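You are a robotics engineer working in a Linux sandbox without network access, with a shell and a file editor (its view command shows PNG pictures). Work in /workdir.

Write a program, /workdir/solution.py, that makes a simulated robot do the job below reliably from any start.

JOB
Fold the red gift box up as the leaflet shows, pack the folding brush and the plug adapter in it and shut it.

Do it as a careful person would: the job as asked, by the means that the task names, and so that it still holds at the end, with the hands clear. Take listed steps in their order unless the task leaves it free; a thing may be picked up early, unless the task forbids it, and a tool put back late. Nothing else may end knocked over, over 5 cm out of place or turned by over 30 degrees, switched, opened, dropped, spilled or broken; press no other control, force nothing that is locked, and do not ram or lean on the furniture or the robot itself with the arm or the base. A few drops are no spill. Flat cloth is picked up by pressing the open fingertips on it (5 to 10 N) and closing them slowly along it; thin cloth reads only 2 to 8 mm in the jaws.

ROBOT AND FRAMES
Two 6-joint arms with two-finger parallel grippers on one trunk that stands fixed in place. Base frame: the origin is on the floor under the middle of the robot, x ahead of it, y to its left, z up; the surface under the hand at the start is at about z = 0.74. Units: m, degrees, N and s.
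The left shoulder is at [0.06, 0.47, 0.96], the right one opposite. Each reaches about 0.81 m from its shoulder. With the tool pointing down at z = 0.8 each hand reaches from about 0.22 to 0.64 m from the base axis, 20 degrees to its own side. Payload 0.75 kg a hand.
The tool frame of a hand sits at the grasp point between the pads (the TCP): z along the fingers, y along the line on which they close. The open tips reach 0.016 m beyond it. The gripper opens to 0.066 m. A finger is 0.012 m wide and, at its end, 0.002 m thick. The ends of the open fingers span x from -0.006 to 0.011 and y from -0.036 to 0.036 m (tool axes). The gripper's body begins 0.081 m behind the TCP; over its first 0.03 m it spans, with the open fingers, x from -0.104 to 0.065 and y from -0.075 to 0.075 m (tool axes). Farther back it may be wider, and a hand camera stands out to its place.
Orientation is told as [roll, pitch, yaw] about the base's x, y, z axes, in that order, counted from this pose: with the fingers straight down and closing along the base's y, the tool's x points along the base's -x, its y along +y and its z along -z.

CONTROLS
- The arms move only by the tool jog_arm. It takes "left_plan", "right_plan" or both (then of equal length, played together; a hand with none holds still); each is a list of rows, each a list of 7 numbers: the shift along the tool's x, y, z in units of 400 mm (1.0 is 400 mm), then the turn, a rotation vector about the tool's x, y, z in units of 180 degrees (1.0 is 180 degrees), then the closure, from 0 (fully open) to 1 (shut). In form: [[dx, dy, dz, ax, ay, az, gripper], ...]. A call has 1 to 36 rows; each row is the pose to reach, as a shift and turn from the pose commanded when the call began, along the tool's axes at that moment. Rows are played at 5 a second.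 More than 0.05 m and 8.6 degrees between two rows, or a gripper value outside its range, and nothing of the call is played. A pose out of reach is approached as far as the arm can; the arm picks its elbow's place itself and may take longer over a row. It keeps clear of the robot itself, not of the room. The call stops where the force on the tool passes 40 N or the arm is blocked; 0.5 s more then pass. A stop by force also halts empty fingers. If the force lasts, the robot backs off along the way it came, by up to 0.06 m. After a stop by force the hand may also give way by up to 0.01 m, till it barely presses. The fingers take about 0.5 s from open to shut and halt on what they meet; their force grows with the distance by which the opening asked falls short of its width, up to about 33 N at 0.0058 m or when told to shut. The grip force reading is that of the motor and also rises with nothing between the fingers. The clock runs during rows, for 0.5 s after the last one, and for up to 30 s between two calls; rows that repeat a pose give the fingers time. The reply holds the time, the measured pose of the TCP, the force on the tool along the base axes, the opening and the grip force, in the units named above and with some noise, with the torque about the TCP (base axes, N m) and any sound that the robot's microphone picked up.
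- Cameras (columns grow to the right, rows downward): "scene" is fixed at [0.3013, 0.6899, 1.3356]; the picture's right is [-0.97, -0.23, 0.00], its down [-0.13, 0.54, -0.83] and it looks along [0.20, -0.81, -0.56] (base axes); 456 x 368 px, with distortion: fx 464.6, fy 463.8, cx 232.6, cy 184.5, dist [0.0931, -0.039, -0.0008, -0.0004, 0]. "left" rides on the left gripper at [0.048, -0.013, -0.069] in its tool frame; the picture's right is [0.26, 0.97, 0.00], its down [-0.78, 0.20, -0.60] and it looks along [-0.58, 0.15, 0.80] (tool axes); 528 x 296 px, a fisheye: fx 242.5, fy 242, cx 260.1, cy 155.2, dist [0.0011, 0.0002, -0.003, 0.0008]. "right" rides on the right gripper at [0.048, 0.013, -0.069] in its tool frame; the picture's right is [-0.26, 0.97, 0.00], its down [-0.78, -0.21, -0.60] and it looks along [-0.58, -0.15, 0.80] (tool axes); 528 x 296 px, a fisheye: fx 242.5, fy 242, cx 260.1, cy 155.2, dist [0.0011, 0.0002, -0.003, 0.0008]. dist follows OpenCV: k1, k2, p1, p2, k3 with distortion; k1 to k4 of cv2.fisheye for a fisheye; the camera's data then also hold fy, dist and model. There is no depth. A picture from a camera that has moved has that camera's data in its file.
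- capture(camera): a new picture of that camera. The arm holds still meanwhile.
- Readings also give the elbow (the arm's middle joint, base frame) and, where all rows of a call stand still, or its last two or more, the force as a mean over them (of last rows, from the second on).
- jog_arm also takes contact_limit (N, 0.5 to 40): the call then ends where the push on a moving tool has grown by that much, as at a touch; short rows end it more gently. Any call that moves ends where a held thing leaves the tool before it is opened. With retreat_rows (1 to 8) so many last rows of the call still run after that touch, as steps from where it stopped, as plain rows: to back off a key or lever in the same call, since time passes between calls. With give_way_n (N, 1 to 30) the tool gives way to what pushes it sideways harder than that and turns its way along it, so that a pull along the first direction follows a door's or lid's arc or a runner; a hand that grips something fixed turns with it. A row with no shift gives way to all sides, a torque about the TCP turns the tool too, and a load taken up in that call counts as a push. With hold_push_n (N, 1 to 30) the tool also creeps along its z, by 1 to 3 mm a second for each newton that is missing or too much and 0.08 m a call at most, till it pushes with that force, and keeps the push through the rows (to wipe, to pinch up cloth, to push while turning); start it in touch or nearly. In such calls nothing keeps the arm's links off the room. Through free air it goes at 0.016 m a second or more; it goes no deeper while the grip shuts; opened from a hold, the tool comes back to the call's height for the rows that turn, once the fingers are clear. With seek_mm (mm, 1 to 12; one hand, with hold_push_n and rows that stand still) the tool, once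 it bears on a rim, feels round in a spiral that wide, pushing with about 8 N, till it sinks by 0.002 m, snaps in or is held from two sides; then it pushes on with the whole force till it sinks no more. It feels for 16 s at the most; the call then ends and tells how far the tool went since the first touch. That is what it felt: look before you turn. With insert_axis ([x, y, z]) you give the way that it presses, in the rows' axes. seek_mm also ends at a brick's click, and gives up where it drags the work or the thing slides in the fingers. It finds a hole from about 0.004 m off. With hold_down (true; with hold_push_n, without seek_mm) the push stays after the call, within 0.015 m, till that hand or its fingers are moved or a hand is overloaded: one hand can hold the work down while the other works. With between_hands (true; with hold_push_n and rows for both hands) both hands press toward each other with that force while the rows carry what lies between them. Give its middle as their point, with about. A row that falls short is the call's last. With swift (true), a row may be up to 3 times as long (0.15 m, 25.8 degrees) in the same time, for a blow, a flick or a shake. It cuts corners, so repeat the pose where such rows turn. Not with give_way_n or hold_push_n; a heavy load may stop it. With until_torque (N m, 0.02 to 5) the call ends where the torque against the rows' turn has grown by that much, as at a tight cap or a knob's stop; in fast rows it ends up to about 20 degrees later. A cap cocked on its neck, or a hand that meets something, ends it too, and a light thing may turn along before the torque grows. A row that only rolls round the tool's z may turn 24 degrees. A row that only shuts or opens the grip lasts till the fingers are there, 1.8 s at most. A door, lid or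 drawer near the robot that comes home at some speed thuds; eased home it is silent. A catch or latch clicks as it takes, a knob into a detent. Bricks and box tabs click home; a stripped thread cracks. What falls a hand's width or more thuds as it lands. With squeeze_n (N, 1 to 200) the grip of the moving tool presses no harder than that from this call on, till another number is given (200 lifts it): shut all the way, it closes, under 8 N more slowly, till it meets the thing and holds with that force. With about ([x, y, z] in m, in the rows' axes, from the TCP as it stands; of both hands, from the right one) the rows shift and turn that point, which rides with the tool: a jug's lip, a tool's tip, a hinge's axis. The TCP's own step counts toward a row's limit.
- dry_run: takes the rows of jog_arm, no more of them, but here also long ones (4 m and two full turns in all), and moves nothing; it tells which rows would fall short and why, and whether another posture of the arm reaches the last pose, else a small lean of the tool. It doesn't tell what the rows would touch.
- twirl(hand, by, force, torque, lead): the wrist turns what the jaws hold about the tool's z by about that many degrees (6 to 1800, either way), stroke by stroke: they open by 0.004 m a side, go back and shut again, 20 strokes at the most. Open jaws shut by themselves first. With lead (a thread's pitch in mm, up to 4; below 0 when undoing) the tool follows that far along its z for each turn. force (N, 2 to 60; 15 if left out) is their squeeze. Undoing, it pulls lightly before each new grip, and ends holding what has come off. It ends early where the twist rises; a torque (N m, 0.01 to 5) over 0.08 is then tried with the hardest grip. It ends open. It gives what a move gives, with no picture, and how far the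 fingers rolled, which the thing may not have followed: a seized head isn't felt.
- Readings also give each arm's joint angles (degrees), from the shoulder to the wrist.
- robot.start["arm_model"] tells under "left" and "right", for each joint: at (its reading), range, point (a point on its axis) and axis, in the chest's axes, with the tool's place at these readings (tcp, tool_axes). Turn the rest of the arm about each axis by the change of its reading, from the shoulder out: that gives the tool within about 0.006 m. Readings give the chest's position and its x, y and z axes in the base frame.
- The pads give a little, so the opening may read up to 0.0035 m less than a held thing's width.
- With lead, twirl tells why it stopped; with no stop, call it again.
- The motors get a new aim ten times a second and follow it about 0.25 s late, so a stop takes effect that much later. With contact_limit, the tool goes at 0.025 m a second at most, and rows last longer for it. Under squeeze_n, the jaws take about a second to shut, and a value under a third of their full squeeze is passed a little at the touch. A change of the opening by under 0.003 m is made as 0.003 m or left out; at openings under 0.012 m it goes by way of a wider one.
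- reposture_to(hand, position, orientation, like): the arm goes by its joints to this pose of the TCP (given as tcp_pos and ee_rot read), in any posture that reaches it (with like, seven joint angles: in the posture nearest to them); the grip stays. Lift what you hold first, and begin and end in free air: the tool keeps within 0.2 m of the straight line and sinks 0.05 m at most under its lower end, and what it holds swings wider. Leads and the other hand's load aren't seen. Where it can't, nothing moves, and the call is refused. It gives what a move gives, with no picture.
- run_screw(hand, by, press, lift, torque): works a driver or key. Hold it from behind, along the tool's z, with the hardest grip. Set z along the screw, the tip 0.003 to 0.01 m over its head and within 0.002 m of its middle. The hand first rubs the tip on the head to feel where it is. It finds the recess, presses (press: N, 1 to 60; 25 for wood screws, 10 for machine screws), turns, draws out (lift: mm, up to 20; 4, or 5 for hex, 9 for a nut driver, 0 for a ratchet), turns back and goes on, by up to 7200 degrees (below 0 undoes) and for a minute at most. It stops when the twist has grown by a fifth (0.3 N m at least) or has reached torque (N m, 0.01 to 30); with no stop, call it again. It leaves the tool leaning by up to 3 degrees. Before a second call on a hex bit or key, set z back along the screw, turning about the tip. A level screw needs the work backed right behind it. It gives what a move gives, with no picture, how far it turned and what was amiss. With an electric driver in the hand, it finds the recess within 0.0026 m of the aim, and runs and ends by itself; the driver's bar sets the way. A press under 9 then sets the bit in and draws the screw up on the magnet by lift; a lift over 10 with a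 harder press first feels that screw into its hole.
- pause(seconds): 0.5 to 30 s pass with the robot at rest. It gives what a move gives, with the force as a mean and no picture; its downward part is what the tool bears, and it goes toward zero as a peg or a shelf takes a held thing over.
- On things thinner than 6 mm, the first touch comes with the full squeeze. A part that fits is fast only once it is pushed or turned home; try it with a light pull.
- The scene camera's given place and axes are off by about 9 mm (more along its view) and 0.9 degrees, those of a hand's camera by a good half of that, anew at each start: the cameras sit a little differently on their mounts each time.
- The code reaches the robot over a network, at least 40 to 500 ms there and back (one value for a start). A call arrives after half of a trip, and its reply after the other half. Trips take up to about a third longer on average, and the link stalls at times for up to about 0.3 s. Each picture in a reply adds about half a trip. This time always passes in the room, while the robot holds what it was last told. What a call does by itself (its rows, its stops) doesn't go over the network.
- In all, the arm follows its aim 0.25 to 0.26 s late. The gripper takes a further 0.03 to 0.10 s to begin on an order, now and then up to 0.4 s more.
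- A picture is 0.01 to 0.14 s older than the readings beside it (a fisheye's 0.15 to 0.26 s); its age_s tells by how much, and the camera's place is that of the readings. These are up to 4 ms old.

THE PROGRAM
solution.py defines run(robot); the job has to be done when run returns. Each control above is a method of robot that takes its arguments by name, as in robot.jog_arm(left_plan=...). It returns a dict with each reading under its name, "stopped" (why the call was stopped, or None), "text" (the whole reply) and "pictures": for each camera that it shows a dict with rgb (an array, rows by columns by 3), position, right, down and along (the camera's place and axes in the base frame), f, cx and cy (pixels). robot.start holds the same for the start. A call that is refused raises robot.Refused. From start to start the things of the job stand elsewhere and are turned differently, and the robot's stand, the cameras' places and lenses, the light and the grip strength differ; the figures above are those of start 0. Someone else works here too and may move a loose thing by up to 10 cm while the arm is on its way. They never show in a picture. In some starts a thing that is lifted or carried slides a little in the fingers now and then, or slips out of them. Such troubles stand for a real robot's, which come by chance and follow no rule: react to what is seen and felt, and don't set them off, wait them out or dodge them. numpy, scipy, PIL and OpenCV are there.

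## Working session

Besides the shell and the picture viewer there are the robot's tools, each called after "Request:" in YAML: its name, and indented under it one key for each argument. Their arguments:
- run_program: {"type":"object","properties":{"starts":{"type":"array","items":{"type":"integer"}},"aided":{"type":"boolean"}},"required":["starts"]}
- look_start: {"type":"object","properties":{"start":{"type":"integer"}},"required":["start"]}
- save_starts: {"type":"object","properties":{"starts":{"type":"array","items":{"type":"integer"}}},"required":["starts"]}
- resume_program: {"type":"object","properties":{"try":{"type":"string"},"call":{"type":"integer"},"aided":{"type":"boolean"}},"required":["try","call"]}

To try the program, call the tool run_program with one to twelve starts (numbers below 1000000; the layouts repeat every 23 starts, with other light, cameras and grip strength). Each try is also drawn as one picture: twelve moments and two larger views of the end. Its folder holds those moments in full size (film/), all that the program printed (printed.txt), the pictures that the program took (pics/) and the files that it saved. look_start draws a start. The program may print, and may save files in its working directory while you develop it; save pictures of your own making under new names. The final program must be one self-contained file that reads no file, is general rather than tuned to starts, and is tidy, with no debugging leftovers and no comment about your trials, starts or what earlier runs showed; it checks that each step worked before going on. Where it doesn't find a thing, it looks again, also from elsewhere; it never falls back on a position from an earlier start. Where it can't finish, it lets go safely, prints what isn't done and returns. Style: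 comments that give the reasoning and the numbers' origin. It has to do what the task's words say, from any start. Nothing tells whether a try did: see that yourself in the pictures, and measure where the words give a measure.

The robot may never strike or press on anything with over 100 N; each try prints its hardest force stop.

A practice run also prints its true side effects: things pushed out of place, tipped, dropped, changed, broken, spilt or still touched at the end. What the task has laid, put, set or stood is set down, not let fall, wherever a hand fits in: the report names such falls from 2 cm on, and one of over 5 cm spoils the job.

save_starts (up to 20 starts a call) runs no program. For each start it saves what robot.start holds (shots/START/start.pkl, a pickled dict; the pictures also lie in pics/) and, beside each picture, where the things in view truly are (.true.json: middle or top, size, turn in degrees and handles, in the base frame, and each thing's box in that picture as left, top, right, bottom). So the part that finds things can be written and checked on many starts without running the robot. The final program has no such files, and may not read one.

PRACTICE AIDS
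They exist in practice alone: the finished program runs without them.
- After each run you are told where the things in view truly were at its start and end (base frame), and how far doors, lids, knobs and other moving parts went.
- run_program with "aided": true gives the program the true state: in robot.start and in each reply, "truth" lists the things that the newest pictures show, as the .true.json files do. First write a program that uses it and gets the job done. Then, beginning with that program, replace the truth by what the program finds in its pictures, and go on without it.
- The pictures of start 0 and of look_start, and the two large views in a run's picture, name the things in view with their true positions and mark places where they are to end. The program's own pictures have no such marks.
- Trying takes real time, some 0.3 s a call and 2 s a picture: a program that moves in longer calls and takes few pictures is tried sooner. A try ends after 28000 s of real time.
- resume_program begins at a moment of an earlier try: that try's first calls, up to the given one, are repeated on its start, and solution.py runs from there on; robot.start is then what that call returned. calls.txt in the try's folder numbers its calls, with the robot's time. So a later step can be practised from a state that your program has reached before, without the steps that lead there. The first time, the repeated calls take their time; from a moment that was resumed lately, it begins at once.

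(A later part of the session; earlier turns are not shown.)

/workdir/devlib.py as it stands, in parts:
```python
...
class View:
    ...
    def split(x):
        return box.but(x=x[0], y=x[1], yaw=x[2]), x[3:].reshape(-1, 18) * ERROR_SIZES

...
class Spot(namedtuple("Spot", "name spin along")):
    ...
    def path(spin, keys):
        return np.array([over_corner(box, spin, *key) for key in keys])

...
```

View /workdir/mont.png

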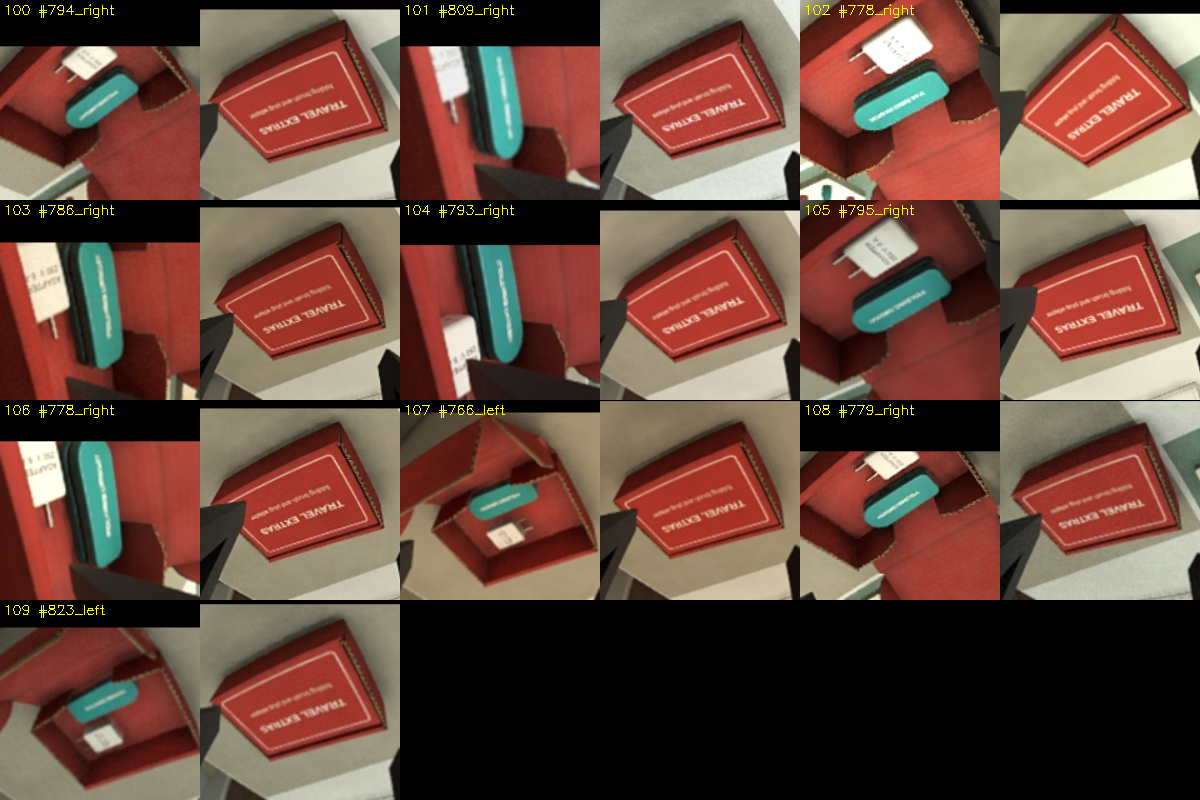

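Request:
run_program:
  starts: [110,111,112,113,114,115,116]

```text
start 110: the program ran to its end; ended at 1833 s after 865 calls; force stops 0; side effects: none; picture: runs/112_start110/film.png
truly, at the start (base frame, m): red gift box middle [0.351, -0.144, 0.741], turned 21.0 degrees; folding brush middle [0.553, 0.026, 0.75], turned 32.0 degrees; red gift box inside top [0.35, -0.142, 0.743], turned 21.0 degrees; plug adapter middle [0.57, -0.083, 0.751], turned -131.0 degrees; small roller middle [0.437, 0.709, 0.771], turned -90.0 degrees; heat dial middle [0.437, 0.646, 0.748], turned -50.0 degrees; lamp lens middle [0.437, 0.585, 0.753], turned -90.0 degrees; small roller middle [0.509, 0.646, 0.771], turned -90.0 degrees; medium roller middle [0.509, 0.709, 0.771], turned -90.0 degrees; medium roller middle [0.509, 0.584, 0.771], turned -90.0 degrees; red gift box inner wall middle [0.408, -0.291, 0.741], turned to -0.0 degrees (shut 90.0, open 0.0); pin tub middle [0.427, 0.792, 0.757], turned -90.0 degrees; red gift box wall top middle [0.397, -0.262, 0.741], turned to -0.0 degrees (shut 90.0, open 0.0); red gift box front wall middle [0.385, -0.232, 0.741], turned to -0.0 degrees (shut 90.0, open 0.0); large roller middle [0.581, 0.646, 0.771], turned -90.0 degrees; small roller middle [0.581, 0.709, 0.771], turned -90.0 degrees
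truly, at the end (base frame, m): red gift box right back ear middle [0.34, 0.082, 0.77], turned to 89.5 degrees (shut 90.0, open 0.0); red gift box left lid wing middle [0.375, -0.076, 0.777], turned to 88.2 degrees (shut 90.0, open 0.0); red gift box left back ear middle [0.32, -0.041, 0.77], turned to 89.5 degrees (shut 90.0, open 0.0); red gift box left side middle [0.378, -0.08, 0.77], turned to 89.9 degrees (shut 90.0, open 0.0); red gift box right lid wing middle [0.403, 0.097, 0.777], turned to 88.1 degrees (shut 90.0, open 0.0); red gift box lid middle [0.386, 0.011, 0.798], turned to 92.2 degrees (shut 90.0, open 0.0); red gift box right side middle [0.408, 0.101, 0.77], turned to 89.3 degrees (shut 90.0, open 0.0); red gift box back wall middle [0.326, 0.021, 0.77], turned to 88.4 degrees (shut 90.0, open 0.0); red gift box wall top middle [0.455, 0.0, 0.799], turned to 80.3 degrees (shut 90.0, open 0.0); short finger middle [0.465, 0.145, 0.76], turned -90.0 degrees; long finger middle [0.465, 0.195, 0.766], turned -90.0 degrees; red gift box inner wall middle [0.452, 0.001, 0.772], turned to 98.9 degrees (shut 90.0, open 0.0); red gift box front wall middle [0.459, -0.001, 0.77], turned to 89.6 degrees (shut 90.0, open 0.0); long finger middle [0.515, 0.145, 0.766], turned -90.0 degrees; short finger middle [0.515, 0.195, 0.76], turned -90.0 degrees; long finger middle [0.565, 0.145, 0.766], turned -90.0 degrees
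truly, parts that move: red gift box inner wall turns from 90 (shut) to 0 (open) degrees: -0 at the start, -0 to 110.1 on the way, 98.9 at the end; red gift box wall top turns from 90 (shut) to 0 (open) degrees: -0 at the start, -0 to 98.5 on the way, 80.3 at the end; red gift box front wall turns from 90 (shut) to 0 (open) degrees: -0 at the start, -0 to 90.7 on the way, 89.6 at the end; red gift box left side turns from 90 (shut) to 0 (open) degrees: -0 at the start, -0 to 150.1 on the way, 89.9 at the end; red gift box left front ear turns from 90 (shut) to 0 (open) degrees: -0 at the start, -33.9 to 149 on the way, 89.6 at the end; red gift box left back ear turns from 90 (shut) to 0 (open) degrees: 0 at the start, -34.3 to 150.2 on the way, 89.5 at the end; red gift box back wall turns from 90 (shut) to 0 (open) degrees: -0 at the start, -1.7 to 90.4 on the way, 88.4 at the end; red gift box lid turns from 90 (shut) to 0 (open) degrees: -0 at the start, -2.1 to 92.2 on the way, 92.2 at the end
Starting the step over: the folding brush is not where it was.
Starting the step over: the folding brush is not where it was.
Starting the step over: the folding brush is not where it was.
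The box is folded, packed and shut.

start 111: the program ran to its end; ended at 1798 s after 823 calls; force stops 0; side effects: none; picture: runs/112_start111/film.png
truly, at the start (base frame, m): red gift box middle [0.428, -0.163, 0.741], turned 29.0 degrees; folding brush middle [0.594, 0.051, 0.75], turned 10.0 degrees; red gift box inside top [0.427, -0.162, 0.743], turned 29.0 degrees; plug adapter middle [0.693, -0.238, 0.751], turned 168.0 degrees; lamp lens middle [0.487, 0.635, 0.753], turned -90.0 degrees; small roller middle [0.487, 0.759, 0.771], turned -90.0 degrees; heat dial middle [0.487, 0.697, 0.748], turned -50.0 degrees; medium roller middle [0.559, 0.635, 0.771], turned -90.0 degrees; small roller middle [0.559, 0.697, 0.771], turned -90.0 degrees; medium roller middle [0.559, 0.759, 0.771], turned -90.0 degrees; air baffle middle [0.52, 0.535, 0.752], turned -90.0 degrees; red gift box left side middle [0.322, -0.221, 0.741], turned to -0.0 degrees (shut 90.0, open 0.0); red gift box left front ear middle [0.367, -0.302, 0.741], turned to -0.0 degrees (shut 90.0, open 0.0); pin tub middle [0.477, 0.843, 0.757], turned -90.0 degrees; red gift box left back ear middle [0.278, -0.14, 0.741], turned to 0.0 degrees (shut 90.0, open 0.0); red gift box front wall middle [0.473, -0.247, 0.741], turned to -0.0 degrees (shut 90.0, open 0.0)
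truly, at the end (base frame, m): red gift box right back ear middle [0.331, 0.121, 0.77], turned to 89.5 degrees (shut 90.0, open 0.0); red gift box left lid wing middle [0.368, -0.036, 0.776], turned to 88.2 degrees (shut 90.0, open 0.0); red gift box left side middle [0.372, -0.04, 0.77], turned to 89.9 degrees (shut 90.0, open 0.0); red gift box right lid wing middle [0.393, 0.138, 0.776], turned to 88.2 degrees (shut 90.0, open 0.0); red gift box left back ear middle [0.314, -0.002, 0.77], turned to 89.5 degrees (shut 90.0, open 0.0); red gift box lid middle [0.378, 0.052, 0.797], turned to 93.4 degrees (shut 90.0, open 0.0); red gift box right side middle [0.398, 0.141, 0.77], turned to 89.6 degrees (shut 90.0, open 0.0); red gift box back wall middle [0.318, 0.06, 0.77], turned to 87.8 degrees (shut 90.0, open 0.0); red gift box wall top middle [0.448, 0.042, 0.799], turned to 81.7 degrees (shut 90.0, open 0.0); red gift box lid flap middle [0.44, 0.043, 0.772], turned to 86.5 degrees (shut 90.0, open 0.0); red gift box inner wall middle [0.444, 0.042, 0.771], turned to 97.5 degrees (shut 90.0, open 0.0); red gift box front wall middle [0.452, 0.041, 0.77], turned to 89.6 degrees (shut 90.0, open 0.0); short finger middle [0.515, 0.195, 0.76], turned -90.0 degrees; long finger middle [0.515, 0.245, 0.766], turned -90.0 degrees; long finger middle [0.565, 0.195, 0.766], turned -90.0 degrees; short finger middle [0.565, 0.245, 0.76], turned -90.0 degrees
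truly, parts that move: red gift box left side turns from 90 (shut) to 0 (open) degrees: -0 at the start, -0 to 151.4 on the way, 89.9 at the end; red gift box left front ear turns from 90 (shut) to 0 (open) degrees: -0 at the start, -39 to 149.3 on the way, 89.6 at the end; red gift box left back ear turns from 90 (shut) to 0 (open) degrees: 0 at the start, -39.3 to 149.1 on the way, 89.5 at the end; red gift box front wall turns from 90 (shut) to 0 (open) degrees: -0 at the start, -0 to 90.5 on the way, 89.6 at the end; red gift box back wall turns from 90 (shut) to 0 (open) degrees: -0 at the start, -2.4 to 90.4 on the way, 87.8 at the end; red gift box left lid wing turns from 90 (shut) to 0 (open) degrees: 0 at the start, 0 to 125.4 on the way, 88.2 at the end; red gift box wall top turns from 90 (shut) to 0 (open) degrees: -0 at the start, -0 to 98.4 on the way, 81.7 at the end; red gift box lid turns from 90 (shut) to 0 (open) degrees: -0 at the start, -0.9 to 93.4 on the way, 93.4 at the end
The box is folded, packed and shut.

start 112: the program ran to its end; ended at 1482 s after 832 calls; force stops 0; side effects: none; picture: runs/112_start112/film.png
truly, at the start (base frame, m): red gift box middle [0.329, 0.0, 0.741], turned -11.0 degrees; folding brush middle [0.588, 0.161, 0.75], turned 27.0 degrees; red gift box inside top [0.329, 0.002, 0.743], turned -11.0 degrees; plug adapter middle [0.564, -0.081, 0.751], turned -33.0 degrees; short finger middle [0.515, 0.295, 0.76], turned -90.0 degrees; red gift box lid flap middle [0.381, 0.266, 0.741], turned to -0.0 degrees (shut 90.0, open 0.0); red gift box right lid wing middle [0.471, 0.164, 0.741], turned to 0.0 degrees (shut 90.0, open 0.0); red gift box lid middle [0.364, 0.182, 0.741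], turned to -0.0 degrees (shut 90.0, open 0.0); long finger middle [0.515, 0.345, 0.766], turned -90.0 degrees; long finger middle [0.565, 0.295, 0.766], turned -90.0 degrees; red gift box back wall middle [0.347, 0.094, 0.741], turned to -0.0 degrees (shut 90.0, open 0.0); red gift box right back ear middle [0.464, 0.068, 0.741], turned to 0.0 degrees (shut 90.0, open 0.0); short finger middle [0.565, 0.345, 0.76], turned -90.0 degrees; red gift box left lid wing middle [0.259, 0.206, 0.741], turned to 0.0 degrees (shut 90.0, open 0.0); long finger middle [0.615, 0.295, 0.766], turned -90.0 degrees; short finger middle [0.615, 0.345, 0.76], turned -90.0 degrees
truly, at the end (base frame, m): red gift box right back ear middle [0.333, 0.125, 0.77], turned to 89.5 degrees (shut 90.0, open 0.0); red gift box left lid wing middle [0.369, -0.031, 0.775], turned to 88.2 degrees (shut 90.0, open 0.0); red gift box right lid wing middle [0.395, 0.142, 0.775], turned to 88.2 degrees (shut 90.0, open 0.0); red gift box left side middle [0.373, -0.036, 0.77], turned to 89.8 degrees (shut 90.0, open 0.0); red gift box left back ear middle [0.315, 0.002, 0.77], turned to 89.5 degrees (shut 90.0, open 0.0); red gift box lid middle [0.38, 0.056, 0.796], turned to 94.4 degrees (shut 90.0, open 0.0); red gift box right side middle [0.4, 0.145, 0.77], turned to 89.7 degrees (shut 90.0, open 0.0); red gift box back wall middle [0.32, 0.064, 0.77], turned to 87.9 degrees (shut 90.0, open 0.0); red gift box wall top middle [0.45, 0.045, 0.799], turned to 81.3 degrees (shut 90.0, open 0.0); red gift box inner wall middle [0.446, 0.046, 0.771], turned to 97.9 degrees (shut 90.0, open 0.0); red gift box front wall middle [0.453, 0.045, 0.77], turned to 89.6 degrees (shut 90.0, open 0.0);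 short finger middle [0.515, 0.295, 0.76], turned -90.0 degrees; long finger middle [0.515, 0.345, 0.766], turned -90.0 degrees; long finger middle [0.565, 0.295, 0.766], turned -90.0 degrees; short finger middle [0.565, 0.345, 0.76], turned -90.0 degrees; long finger middle [0.615, 0.295, 0.766], turned -90.0 degrees
truly, parts that move: red gift box lid flap turns from 90 (shut) to 0 (open) degrees: -0 at the start, -5.3 to 107.5 on the way, 85.5 at the end; red gift box right lid wing turns from 90 (shut) to 0 (open) degrees: 0 at the start, 0 to 126.2 on the way, 88.2 at the end; red gift box lid turns from 90 (shut) to 0 (open) degrees: -0 at the start, -1.5 to 94.4 on the way, 94.4 at the end; red gift box back wall turns from 90 (shut) to 0 (open) degrees: -0 at the start, -1.2 to 90.4 on the way, 87.9 at the end; red gift box right back ear turns from 90 (shut) to 0 (open) degrees: 0 at the start, -23.6 to 148.2 on the way, 89.5 at the end; red gift box left lid wing turns from 90 (shut) to 0 (open) degrees: 0 at the start, 0 to 132.6 on the way, 88.2 at the end; red gift box left back ear turns from 90 (shut) to 0 (open) degrees: 0 at the start, -34 to 148.8 on the way, 89.5 at the end; red gift box left side turns from 90 (shut) to 0 (open) degrees: -0 at the start, -0 to 150.1 on the way, 89.8 at the end
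The box is folded, packed and shut.

start 113: the program ran to its end; ended at 1503 s after 803 calls; force stops 0; side effects: none; picture: runs/112_start113/film.png
truly, at the start (base frame, m): red gift box middle [0.293, -0.144, 0.741], turned -26.0 degrees; folding brush middle [0.576, -0.116, 0.75], turned -120.0 degrees; red gift box inside top [0.294, -0.142, 0.743], turned -26.0 degrees; plug adapter middle [0.543, -0.233, 0.751], turned -168.0 degrees; red gift box left back ear middle [0.226, -0.008, 0.741], turned to 0.0 degrees (shut 90.0, open 0.0); red gift box back wall middle [0.335, -0.058, 0.741], turned to -0.0 degrees (shut 90.0, open 0.0); red gift box left lid wing middle [0.278, 0.073, 0.741], turned to 0.0 degrees (shut 90.0, open 0.0); red gift box lid middle [0.374, 0.023, 0.741], turned to -0.0 degrees (shut 90.0, open 0.0); red gift box left side middle [0.185, -0.091, 0.741], turned to -0.0 degrees (shut 90.0, open 0.0); red gift box lid flap middle [0.411, 0.1, 0.741], turned to -0.0 degrees (shut 90.0, open 0.0); red gift box right lid wing middle [0.473, -0.021, 0.741], turned to 0.0 degrees (shut 90.0, open 0.0); red gift box right back ear middle [0.442, -0.112, 0.741], turned to 0.0 degrees (shut 90.0, open 0.0); red gift box right front ear middle [0.361, -0.279, 0.741], turned to -0.0 degrees (shut 90.0, open 0.0); red gift box left front ear middle [0.145, -0.175, 0.741], turned to -0.0 degrees (shut 90.0, open 0.0); red gift box right side middle [0.402, -0.196, 0.741], turned to -0.0 degrees (shut 90.0, open 0.0); red gift box wall top middle [0.238, -0.258, 0.741], turned to -0.0 degrees (shut 90.0, open 0.0)
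truly, at the end (base frame, m): red gift box right back ear middle [0.342, 0.124, 0.77], turned to 89.5 degrees (shut 90.0, open 0.0); red gift box left lid wing middle [0.372, -0.034, 0.776], turned to 88.1 degrees (shut 90.0, open 0.0); red gift box left side middle [0.376, -0.039, 0.77], turned to 89.4 degrees (shut 90.0, open 0.0); red gift box right lid wing middle [0.405, 0.138, 0.776], turned to 88.2 degrees (shut 90.0, open 0.0); red gift box left back ear middle [0.319, 0.002, 0.77], turned to 89.5 degrees (shut 90.0, open 0.0); red gift box lid middle [0.386, 0.052, 0.797], turned to 93.1 degrees (shut 90.0, open 0.0); red gift box back wall middle [0.326, 0.064, 0.77], turned to 87.8 degrees (shut 90.0, open 0.0); red gift box right side middle [0.41, 0.141, 0.77], turned to 89.4 degrees (shut 90.0, open 0.0); red gift box wall top middle [0.455, 0.039, 0.799], turned to 79.9 degrees (shut 90.0, open 0.0); red gift box inner wall middle [0.452, 0.04, 0.772], turned to 99.3 degrees (shut 90.0, open 0.0); short finger middle [0.465, 0.245, 0.76], turned -90.0 degrees; red gift box front wall middle [0.459, 0.039, 0.77], turned to 89.6 degrees (shut 90.0, open 0.0); long finger middle [0.465, 0.295, 0.766], turned -90.0 degrees; long finger middle [0.515, 0.245, 0.766], turned -90.0 degrees; short finger middle [0.515, 0.295, 0.76], turned -90.0 degrees; long finger middle [0.565, 0.245, 0.766], turned -90.0 degrees
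truly, parts that move: red gift box left back ear turns from 90 (shut) to 0 (open) degrees: 0 at the start, -31.5 to 150.8 on the way, 89.5 at the end; red gift box back wall turns from 90 (shut) to 0 (open) degrees: -0 at the start, -1 to 90.4 on the way, 87.8 at the end; red gift box left lid wing turns from 90 (shut) to 0 (open) degrees: 0 at the start, 0 to 123.3 on the way, 88.1 at the end; red gift box lid turns from 90 (shut) to 0 (open) degrees: -0 at the start, -2.8 to 93.1 on the way, 93.1 at the end; red gift box left side turns from 90 (shut) to 0 (open) degrees: -0 at the start, -0 to 149.5 on the way, 89.4 at the end; red gift box lid flap turns from 90 (shut) to 0 (open) degrees: -0 at the start, -4.8 to 113.5 on the way, 86.7 at the end; red gift box right lid wing turns from 90 (shut) to 0 (open) degrees: 0 at the start, 0 to 126.4 on the way, 88.2 at the end; red gift box right back ear turns from 90 (shut) to 0 (open) degrees: 0 at the start, -31.3 to 149.4 on the way, 89.5 at the end
Starting the step over: the arm was stopped: stopped in row 4 (right hand): the held thing left the tool; the commanded pose is now the measured one.
The box is folded, packed and shut.

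start 114: the program ran to its end; ended at 1911 s after 867 calls; force stops 0; side effects: none; picture: runs/112_start114/film.png
truly, at the start (base frame, m): red gift box middle [0.357, -0.088, 0.741], turned 37.0 degrees; folding brush middle [0.66, 0.151, 0.75], turned 73.0 degrees; red gift box inside top [0.356, -0.087, 0.743], turned 37.0 degrees; plug adapter middle [0.616, -0.172, 0.751], turned -158.0 degrees; lamp lens middle [0.487, 0.735, 0.753], turned -90.0 degrees; heat dial middle [0.487, 0.796, 0.748], turned -50.0 degrees; air baffle middle [0.52, 0.635, 0.752], turned -90.0 degrees; medium roller middle [0.559, 0.734, 0.771], turned -90.0 degrees; small roller middle [0.487, 0.859, 0.771], turned -90.0 degrees; center button middle [0.5, 0.555, 0.749], turned -90.0 degrees; red gift box left side middle [0.262, -0.161, 0.741], turned to 0.0 degrees (shut 90.0, open 0.0); red gift box left front ear middle [0.318, -0.234, 0.741], turned to -0.0 degrees (shut 90.0, open 0.0); small roller middle [0.559, 0.796, 0.771], turned -90.0 degrees; red gift box front wall middle [0.415, -0.164, 0.741], turned to -0.0 degrees (shut 90.0, open 0.0); red gift box left back ear middle [0.206, -0.087, 0.741], turned to 0.0 degrees (shut 90.0, open 0.0); red gift box wall top middle [0.434, -0.189, 0.741], turned to -0.0 degrees (shut 90.0, open 0.0)
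truly, at the end (base frame, m): red gift box right back ear middle [0.331, 0.115, 0.77], turned to 89.5 degrees (shut 90.0, open 0.0); red gift box left lid wing middle [0.365, -0.042, 0.776], turned to 88.2 degrees (shut 90.0, open 0.0); red gift box right lid wing middle [0.393, 0.131, 0.776], turned to 88.2 degrees (shut 90.0, open 0.0); red gift box left side middle [0.369, -0.047, 0.77], turned to 89.5 degrees (shut 90.0, open 0.0); red gift box left back ear middle [0.311, -0.008, 0.77], turned to 89.5 degrees (shut 90.0, open 0.0); red gift box lid middle [0.376, 0.045, 0.797], turned to 93.4 degrees (shut 90.0, open 0.0); red gift box right side middle [0.398, 0.134, 0.77], turned to 89.5 degrees (shut 90.0, open 0.0); red gift box back wall middle [0.317, 0.054, 0.77], turned to 87.8 degrees (shut 90.0, open 0.0); red gift box wall top middle [0.446, 0.033, 0.799], turned to 80.7 degrees (shut 90.0, open 0.0); red gift box inner wall middle [0.442, 0.034, 0.771], turned to 98.5 degrees (shut 90.0, open 0.0); red gift box front wall middle [0.449, 0.033, 0.77], turned to 89.6 degrees (shut 90.0, open 0.0); short finger middle [0.515, 0.295, 0.76], turned -90.0 degrees; long finger middle [0.515, 0.345, 0.766], turned -90.0 degrees; long finger middle [0.565, 0.295, 0.766], turned -90.0 degrees; short finger middle [0.565, 0.345, 0.76], turned -90.0 degrees; long finger middle [0.615, 0.295, 0.766], turned -90.0 degrees
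truly, parts that move: red gift box left side turns from 90 (shut) to 0 (open) degrees: 0 at the start, 0 to 148.9 on the way, 89.5 at the end; red gift box left front ear turns from 90 (shut) to 0 (open) degrees: -0 at the start, -29 to 150 on the way, 89.6 at the end; red gift box front wall turns from 90 (shut) to 0 (open) degrees: -0 at the start, -1.2 to 90.5 on the way, 89.6 at the end; red gift box left back ear turns from 90 (shut) to 0 (open) degrees: 0 at the start, -29.4 to 147.3 on the way, 89.5 at the end; red gift box wall top turns from 90 (shut) to 0 (open) degrees: -0 at the start, -0.1 to 98.4 on the way, 80.7 at the end; red gift box back wall turns from 90 (shut) to 0 (open) degrees: -0 at the start, -1.2 to 90.4 on the way, 87.8 at the end; red gift box left lid wing turns from 90 (shut) to 0 (open) degrees: 0 at the start, 0 to 133.6 on the way, 88.2 at the end; red gift box inner wall turns from 90 (shut) to 0 (open) degrees: -0 at the start, -0 to 108.5 on the way, 98.5 at the end
Starting the step over: the folding brush is not where it was.
Starting the step over: the plug adapter is not where it was.
The box is folded, packed and shut.

start 115: the program ran to its end; ended at 1629 s after 863 calls; force stops 0; side effects: none; picture: runs/112_start115/film.png
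truly, at the start (base frame, m): red gift box middle [0.3, -0.108, 0.741], turned -17.0 degrees; folding brush middle [0.602, 0.066, 0.75], turned 158.0 degrees; red gift box inside top [0.3, -0.107, 0.743], turned -17.0 degrees; plug adapter middle [0.5, -0.222, 0.751], turned -4.0 degrees; lamp lens middle [0.437, 0.635, 0.753], turned -90.0 degrees; small roller middle [0.437, 0.759, 0.771], turned -90.0 degrees; red gift box right front ear middle [0.388, -0.231, 0.741], turned to -0.0 degrees (shut 90.0, open 0.0); heat dial middle [0.437, 0.696, 0.748], turned -50.0 degrees; medium roller middle [0.509, 0.634, 0.771], turned -90.0 degrees; small roller middle [0.509, 0.696, 0.771], turned -90.0 degrees; medium roller middle [0.509, 0.759, 0.771], turned -90.0 degrees; air baffle middle [0.47, 0.535, 0.752], turned -90.0 degrees; red gift box inner wall middle [0.254, -0.26, 0.741], turned to -0.0 degrees (shut 90.0, open 0.0); red gift box wall top middle [0.263, -0.23, 0.741], turned to -0.0 degrees (shut 90.0, open 0.0); red gift box right side middle [0.415, -0.143, 0.741], turned to -0.0 degrees (shut 90.0, open 0.0); red gift box front wall middle [0.273, -0.2, 0.741], turned to -0.0 degrees (shut 90.0, open 0.0)
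truly, at the end (base frame, m): red gift box right back ear middle [0.338, 0.1, 0.77], turned to 89.5 degrees (shut 90.0, open 0.0); red gift box left lid wing middle [0.369, -0.058, 0.777], turned to 88.1 degrees (shut 90.0, open 0.0); red gift box right lid wing middle [0.401, 0.115, 0.777], turned to 88.1 degrees (shut 90.0, open 0.0); red gift box left side middle [0.373, -0.063, 0.77], turned to 89.3 degrees (shut 90.0, open 0.0); red gift box left back ear middle [0.315, -0.022, 0.77], turned to 89.5 degrees (shut 90.0, open 0.0); red gift box lid middle [0.382, 0.029, 0.798], turned to 92.6 degrees (shut 90.0, open 0.0); red gift box back wall middle [0.323, 0.04, 0.77], turned to 87.8 degrees (shut 90.0, open 0.0); red gift box right side middle [0.406, 0.118, 0.77], turned to 89.3 degrees (shut 90.0, open 0.0); red gift box wall top middle [0.452, 0.016, 0.799], turned to 81.9 degrees (shut 90.0, open 0.0); short finger middle [0.465, 0.195, 0.76], turned -90.0 degrees; red gift box inner wall middle [0.448, 0.017, 0.771], turned to 97.3 degrees (shut 90.0, open 0.0); red gift box front wall middle [0.455, 0.016, 0.77], turned to 89.6 degrees (shut 90.0, open 0.0); long finger middle [0.465, 0.245, 0.766], turned -90.0 degrees; long finger middle [0.515, 0.195, 0.766], turned -90.0 degrees; short finger middle [0.515, 0.245, 0.76], turned -90.0 degrees; long finger middle [0.565, 0.195, 0.766], turned -90.0 degrees
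truly, parts that move: red gift box right front ear turns from 90 (shut) to 0 (open) degrees: -0 at the start, -38.5 to 149.9 on the way, 89.6 at the end; red gift box inner wall turns from 90 (shut) to 0 (open) degrees: -0 at the start, -0 to 99.5 on the way, 97.3 at the end; red gift box wall top turns from 90 (shut) to 0 (open) degrees: -0 at the start, -0.2 to 98.4 on the way, 81.9 at the end; red gift box right side turns from 90 (shut) to 0 (open) degrees: -0 at the start, -0 to 151.5 on the way, 89.3 at the end; red gift box front wall turns from 90 (shut) to 0 (open) degrees: -0 at the start, -1.7 to 90.5 on the way, 89.6 at the end; red gift box left front ear turns from 90 (shut) to 0 (open) degrees: -0 at the start, -28.3 to 148.5 on the way, 89.6 at the end; red gift box left side turns from 90 (shut) to 0 (open) degrees: -0 at the start, -0 to 148.7 on the way, 89.3 at the end; red gift box left back ear turns from 90 (shut) to 0 (open) degrees: 0 at the start, -28.6 to 148.6 on the way, 89.5 at the end
The box is folded, packed and shut.

start 116: the program ran to its end; ended at 1476 s after 849 calls; force stops 0; side effects: none; picture: runs/112_start116/film.png
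truly, at the start (base frame, m): red gift box middle [0.361, -0.077, 0.741], turned -28.0 degrees; folding brush middle [0.572, -0.182, 0.75], turned -164.0 degrees; red gift box inside top [0.362, -0.075, 0.743], turned -28.0 degrees; plug adapter middle [0.655, 0.159, 0.751], turned -44.0 degrees; lamp lens middle [0.487, 0.735, 0.753], turned -90.0 degrees; heat dial middle [0.487, 0.797, 0.748], turned -50.0 degrees; red gift box wall top middle [0.302, -0.189, 0.741], turned to -0.0 degrees (shut 90.0, open 0.0); red gift box inner wall middle [0.287, -0.217, 0.741], turned to -0.0 degrees (shut 90.0, open 0.0); air baffle middle [0.52, 0.635, 0.752], turned -90.0 degrees; red gift box right front ear middle [0.424, -0.214, 0.741], turned to -0.0 degrees (shut 90.0, open 0.0); red gift box front wall middle [0.316, -0.161, 0.741], turned to -0.0 degrees (shut 90.0, open 0.0); medium roller middle [0.559, 0.735, 0.771], turned -90.0 degrees; small roller middle [0.487, 0.859, 0.771], turned -90.0 degrees; small roller middle [0.559, 0.797, 0.771], turned -90.0 degrees; red gift box right side middle [0.467, -0.132, 0.741], turned to -0.0 degrees (shut 90.0, open 0.0); medium roller middle [0.559, 0.859, 0.771], turned -90.0 degrees
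truly, at the end (base frame, m): red gift box right back ear middle [0.333, 0.101, 0.77], turned to 89.5 degrees (shut 90.0, open 0.0); red gift box left lid wing middle [0.375, -0.055, 0.777], turned to 88.2 degrees (shut 90.0, open 0.0); red gift box right lid wing middle [0.395, 0.119, 0.777], turned to 88.2 degrees (shut 90.0, open 0.0); red gift box left back ear middle [0.319, -0.023, 0.77], turned to 89.5 degrees (shut 90.0, open 0.0); red gift box lid middle [0.382, 0.032, 0.798], turned to 92.4 degrees (shut 90.0, open 0.0); red gift box left side middle [0.378, -0.06, 0.77], turned to 89.5 degrees (shut 90.0, open 0.0); red gift box right side middle [0.4, 0.122, 0.77], turned to 89.7 degrees (shut 90.0, open 0.0); red gift box back wall middle [0.322, 0.039, 0.77], turned to 87.8 degrees (shut 90.0, open 0.0); red gift box wall top middle [0.452, 0.024, 0.799], turned to 82.3 degrees (shut 90.0, open 0.0); red gift box inner wall middle [0.448, 0.024, 0.771], turned to 96.9 degrees (shut 90.0, open 0.0); red gift box front wall middle [0.455, 0.024, 0.77], turned to 89.6 degrees (shut 90.0, open 0.0); short finger middle [0.515, 0.295, 0.76], turned -90.0 degrees; long finger middle [0.515, 0.345, 0.766], turned -90.0 degrees; long finger middle [0.565, 0.295, 0.766], turned -90.0 degrees; short finger middle [0.565, 0.345, 0.76], turned -90.0 degrees; long finger middle [0.615, 0.295, 0.766], turned -90.0 degrees
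truly, parts that move: red gift box wall top turns from 90 (shut) to 0 (open) degrees: -0 at the start, -0.1 to 98.4 on the way, 82.3 at the end; red gift box inner wall turns from 90 (shut) to 0 (open) degrees: -0 at the start, -0.1 to 108.2 on the way, 96.9 at the end; red gift box right front ear turns from 90 (shut) to 0 (open) degrees: -0 at the start, -34.4 to 150.1 on the way, 89.6 at the end; red gift box front wall turns from 90 (shut) to 0 (open) degrees: -0 at the start, -1.3 to 90.5 on the way, 89.6 at the end; red gift box right side turns from 90 (shut) to 0 (open) degrees: -0 at the start, -0 to 150.4 on the way, 89.7 at the end; red gift box left front ear turns from 90 (shut) to 0 (open) degrees: -0 at the start, -30.2 to 150.8 on the way, 89.6 at the end; red gift box left side turns from 90 (shut) to 0 (open) degrees: -0 at the start, -0 to 149.2 on the way, 89.5 at the end; red gift box left back ear turns from 90 (shut) to 0 (open) degrees: 0 at the start, -30.5 to 149.7 on the way, 89.5 at the end
The box is folded, packed and shut.
```

```bash
cd /workdir; python mont.py 112; cat > seq.py <<'E'
import sys,glob,numpy as np,cv2,os
d,a,b=sys.argv[1],int(sys.argv[2]),int(sys.argv[3])
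P=sorted([p for p in glob.glob('runs/'+d+'/pics/*.png') if a<=int(os.path.basename(p).split('_')[0])<=b],key=lambda p:int(os.path.basename(p).split('_')[0]))
T=[]
for p in P[:24]:
    im=cv2.resize(cv2.imread(p),(320,180)); cv2.putText(im,os.path.basename(p)[:-4],(3,14),0,.45,(0,255,255),1); T.append(im)
while len(T)%4: T.append(T[0]*0)
cv2.imwrite('seq.png',np.vstack([np.hstack(T[i:i+4]) for i in range(0,len(T),4)])); print(len(P))
E
ls runs/112_start113/pics | grep png | sort -n | tail -48 | tr '\n' ' '; grep -v -E "jog_arm$|capture$|reposture_to$" runs/112_start113/calls.txt | head
```

```text
572_left.png 573_right.png 576_left.png 589_left.png 590_right.png 593_left.png 607_left.png 608_right.png 611_left.png 631_left.png 632_right.png 635_right.png 646_left.png 647_right.png 652_left.png 668_left.png 669_right.png 672_left.png 701_left.png 702_right.png 705_right.png 708_right.png 719_left.png 720_right.png 723_right.png 727_right.png 738_left.png 741_left.png 742_right.png 745_right.png 748_right.png 760_left.png 763_right.png 769_left.png 770_right.png 773_right.png 792_left.png 793_right.png 797_left.png 806_left.png 807_right.png 811_left.png 829_right.png 852_left.png 853_right.png 857_left.png 863_left.png 864_right.png 
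```

View /workdir/mont.png

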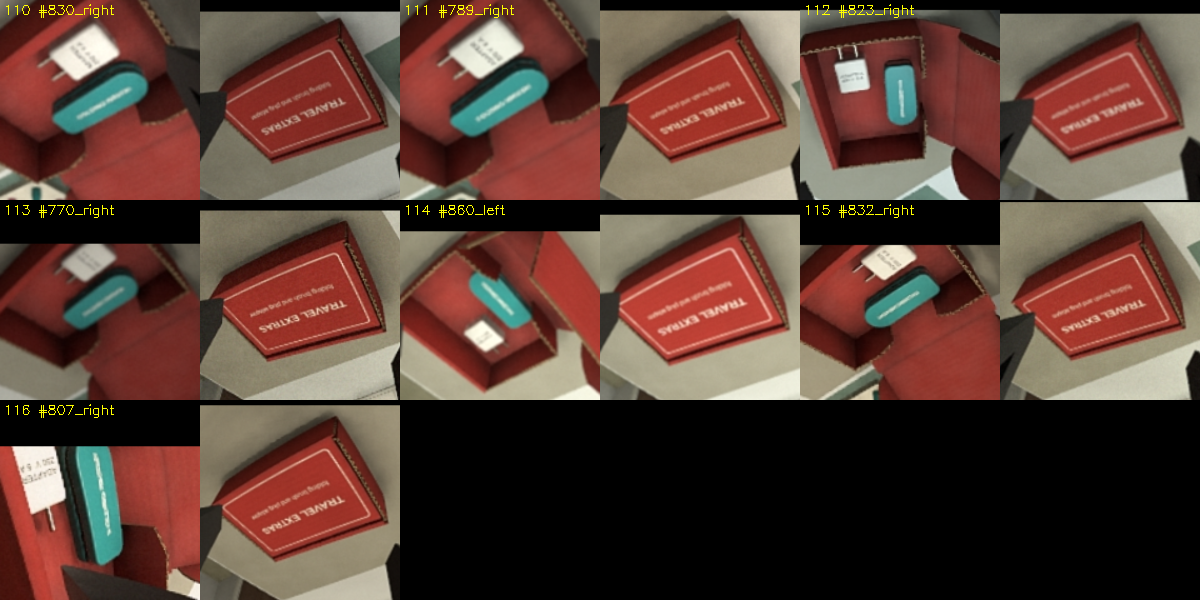

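```bash
cd /workdir; python seq.py 112_start113 701 748
```

```text
13
```

View /workdir/seq.png

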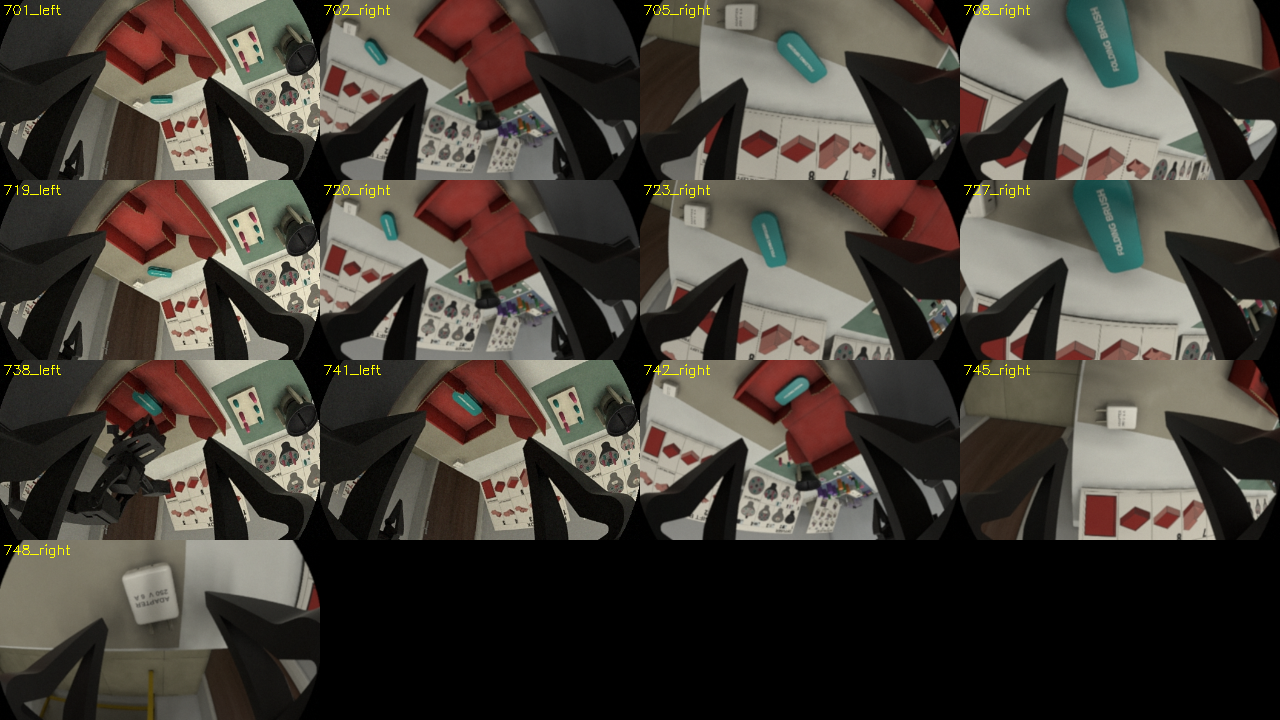

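```bash
cd /workdir; ls runs/112_start110/pics | grep png | sort -n | tail -62 | tr '\n' ' ' | sed 's/.png//g'; cat > seq2.py <<'E'
import sys,glob,numpy as np,cv2,os
d=sys.argv[1]
P=sorted([p for p in glob.glob('runs/'+d+'/pics/*.png') if 'scene' not in p],key=lambda p:int(os.path.basename(p).split('_')[0]))
T=[]
for p in P:
    n=int(os.path.basename(p).split('_')[0])
    im=cv2.imread(p); b,g,r=[im[...,k].astype(float) for k in range(3)]; m=((g-r)/(g+25)>.4)&(b>r)&(g>50)
    if n>150 and m.sum()>1500 and n<int(sys.argv[2]):
        im=cv2.resize(im,(320,180)); cv2.putText(im,os.path.basename(p)[:-4],(3,14),0,.45,(0,255,255),1); T.append(im)
T=T[:16]
while len(T)%4: T.append(T[0]*0)
cv2.imwrite('seq.png',np.vstack([np.hstack(T[i:i+4]) for i in range(0,len(T),4)]))
E
python seq2.py 112_start110 810
```

```text
559_right 570_left 571_right 576_right 592_left 593_right 598_right 617_left 618_right 624_right 635_left 636_right 641_left 657_left 658_right 661_left 674_left 675_right 678_left 705_left 706_right 709_left 715_right 722_left 723_right 726_left 731_right 738_left 739_right 742_left 747_right 754_left 755_right 759_left 762_left 771_left 774_left 789_left 792_left 793_right 796_right 800_right 809_right 812_right 824_left 827_left 830_right 835_left 836_right 839_right 859_left 860_right 863_left 873_left 874_right 878_left 897_right 918_left 919_right 922_left 928_left 929_right 
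```

View /workdir/seq.png

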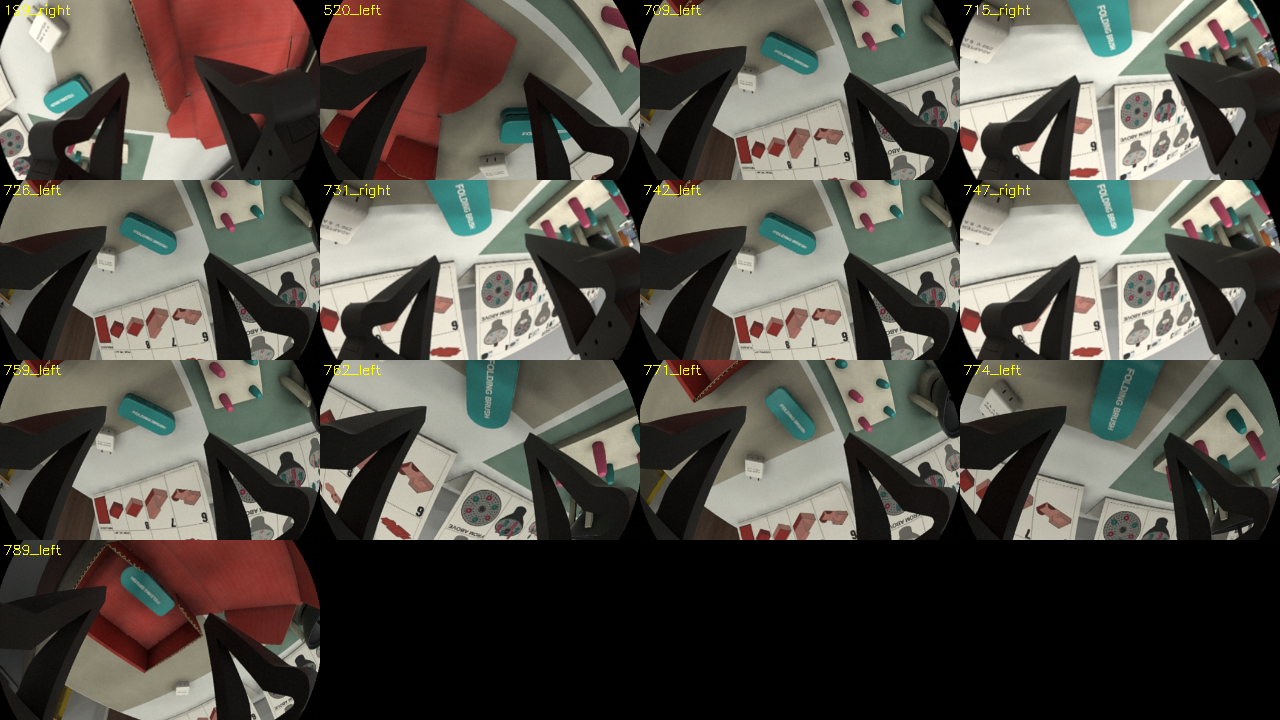

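```bash
cd /workdir && cmp full.py solution.py && echo same && wc -l solution.py && ls && cat mont.py
```

```text
same
2463 solution.py
cal1.pkl
cal5.pkl
cal6.pkl
d.txt
dev.py
devlib.py
devrun.py
draw.py
e.py
ed.py
exp.py
exp2.py
exp3.py
exp4.py
exp_chain.py
exp_drop.py
exp_r.py
exp_wings.py
explib.py
f1.txt
f2.txt
fake.py
fk.sh
full.py
lg.sh
lib.py
m1.txt
mc.py
mk.sh
mont.png
mont.py
old
old2
pics
resume.pkl
rs.py
runs
seq.png
seq.py
seq2.py
shots
sm.sh
solution.py
src
st.sh
start0
t.py
t1.py
t2.py
t3.py
t4.py
t5.py
t6.py
t7.py
t8.py
t_g.py
t_g2.py
t_ortho.py
tk.py
v
import sys,glob,numpy as np,cv2,os
tiles=[]
for d in sorted(glob.glob('runs/%s_start*'%sys.argv[1])):
    P=sorted([p for p in glob.glob(d+'/pics/*.png') if 'scene' not in p],key=lambda p:int(os.path.basename(p).split('_')[0]))
    def teal(im):
        b,g,r=[im[...,k].astype(float) for k in range(3)]; return ((g-r)/(g+25)>.4)&(b>r)&(g>50)
    def crop(im,c,s=80):
        im=cv2.copyMakeBorder(im,s,s,s,s,0); x,y=int(c[0])+s,int(c[1])+s; return cv2.resize(im[y-s:y+s,x-s:x+s],(200,200))
    best=None
    for p in P[::-1][4:]:
        im=cv2.imread(p); m=teal(im); n,lab,st,ce=cv2.connectedComponentsWithStats(m.astype(np.uint8))
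        if n<2: continue
        k=1+st[1:,4].argmax()
        if st[k,4]<500: continue
        ring=cv2.dilate((lab==k).astype(np.uint8),np.ones((31,31)))>0
        if ((im[...,2].astype(int)-im[...,1]>25)&ring).sum()<1200: continue
        c=crop(im,ce[k]); w=(c.min(2)>0.6*c.max(2))&(c.min(2)>90)
        wn=w[50:150,50:150].sum()
        if best is None or wn>best[0]: best=(wn,c,p)
        if len(P)-P.index(p)>18: break
    a=best[1].copy(); cv2.putText(a,d.split('start')[1]+' #'+os.path.basename(best[2])[:-4],(3,14),0,.45,(0,255,255),1)
    im=cv2.imread(P[-2]); red=(im[...,2].astype(int)-im[...,1]>50); n,lab,st,ce=cv2.connectedComponentsWithStats(red.astype(np.uint8)); k=1+st[1:,4].argmax()
    tiles.append(np.hstack([a,crop(im,ce[k],95)]))
while len(tiles)%3: tiles.append(tiles[0]*0)
cv2.imwrite('mont.png',np.vstack([np.hstack(tiles[i:i+3]) for i in range(0,len(tiles),3)]))
```

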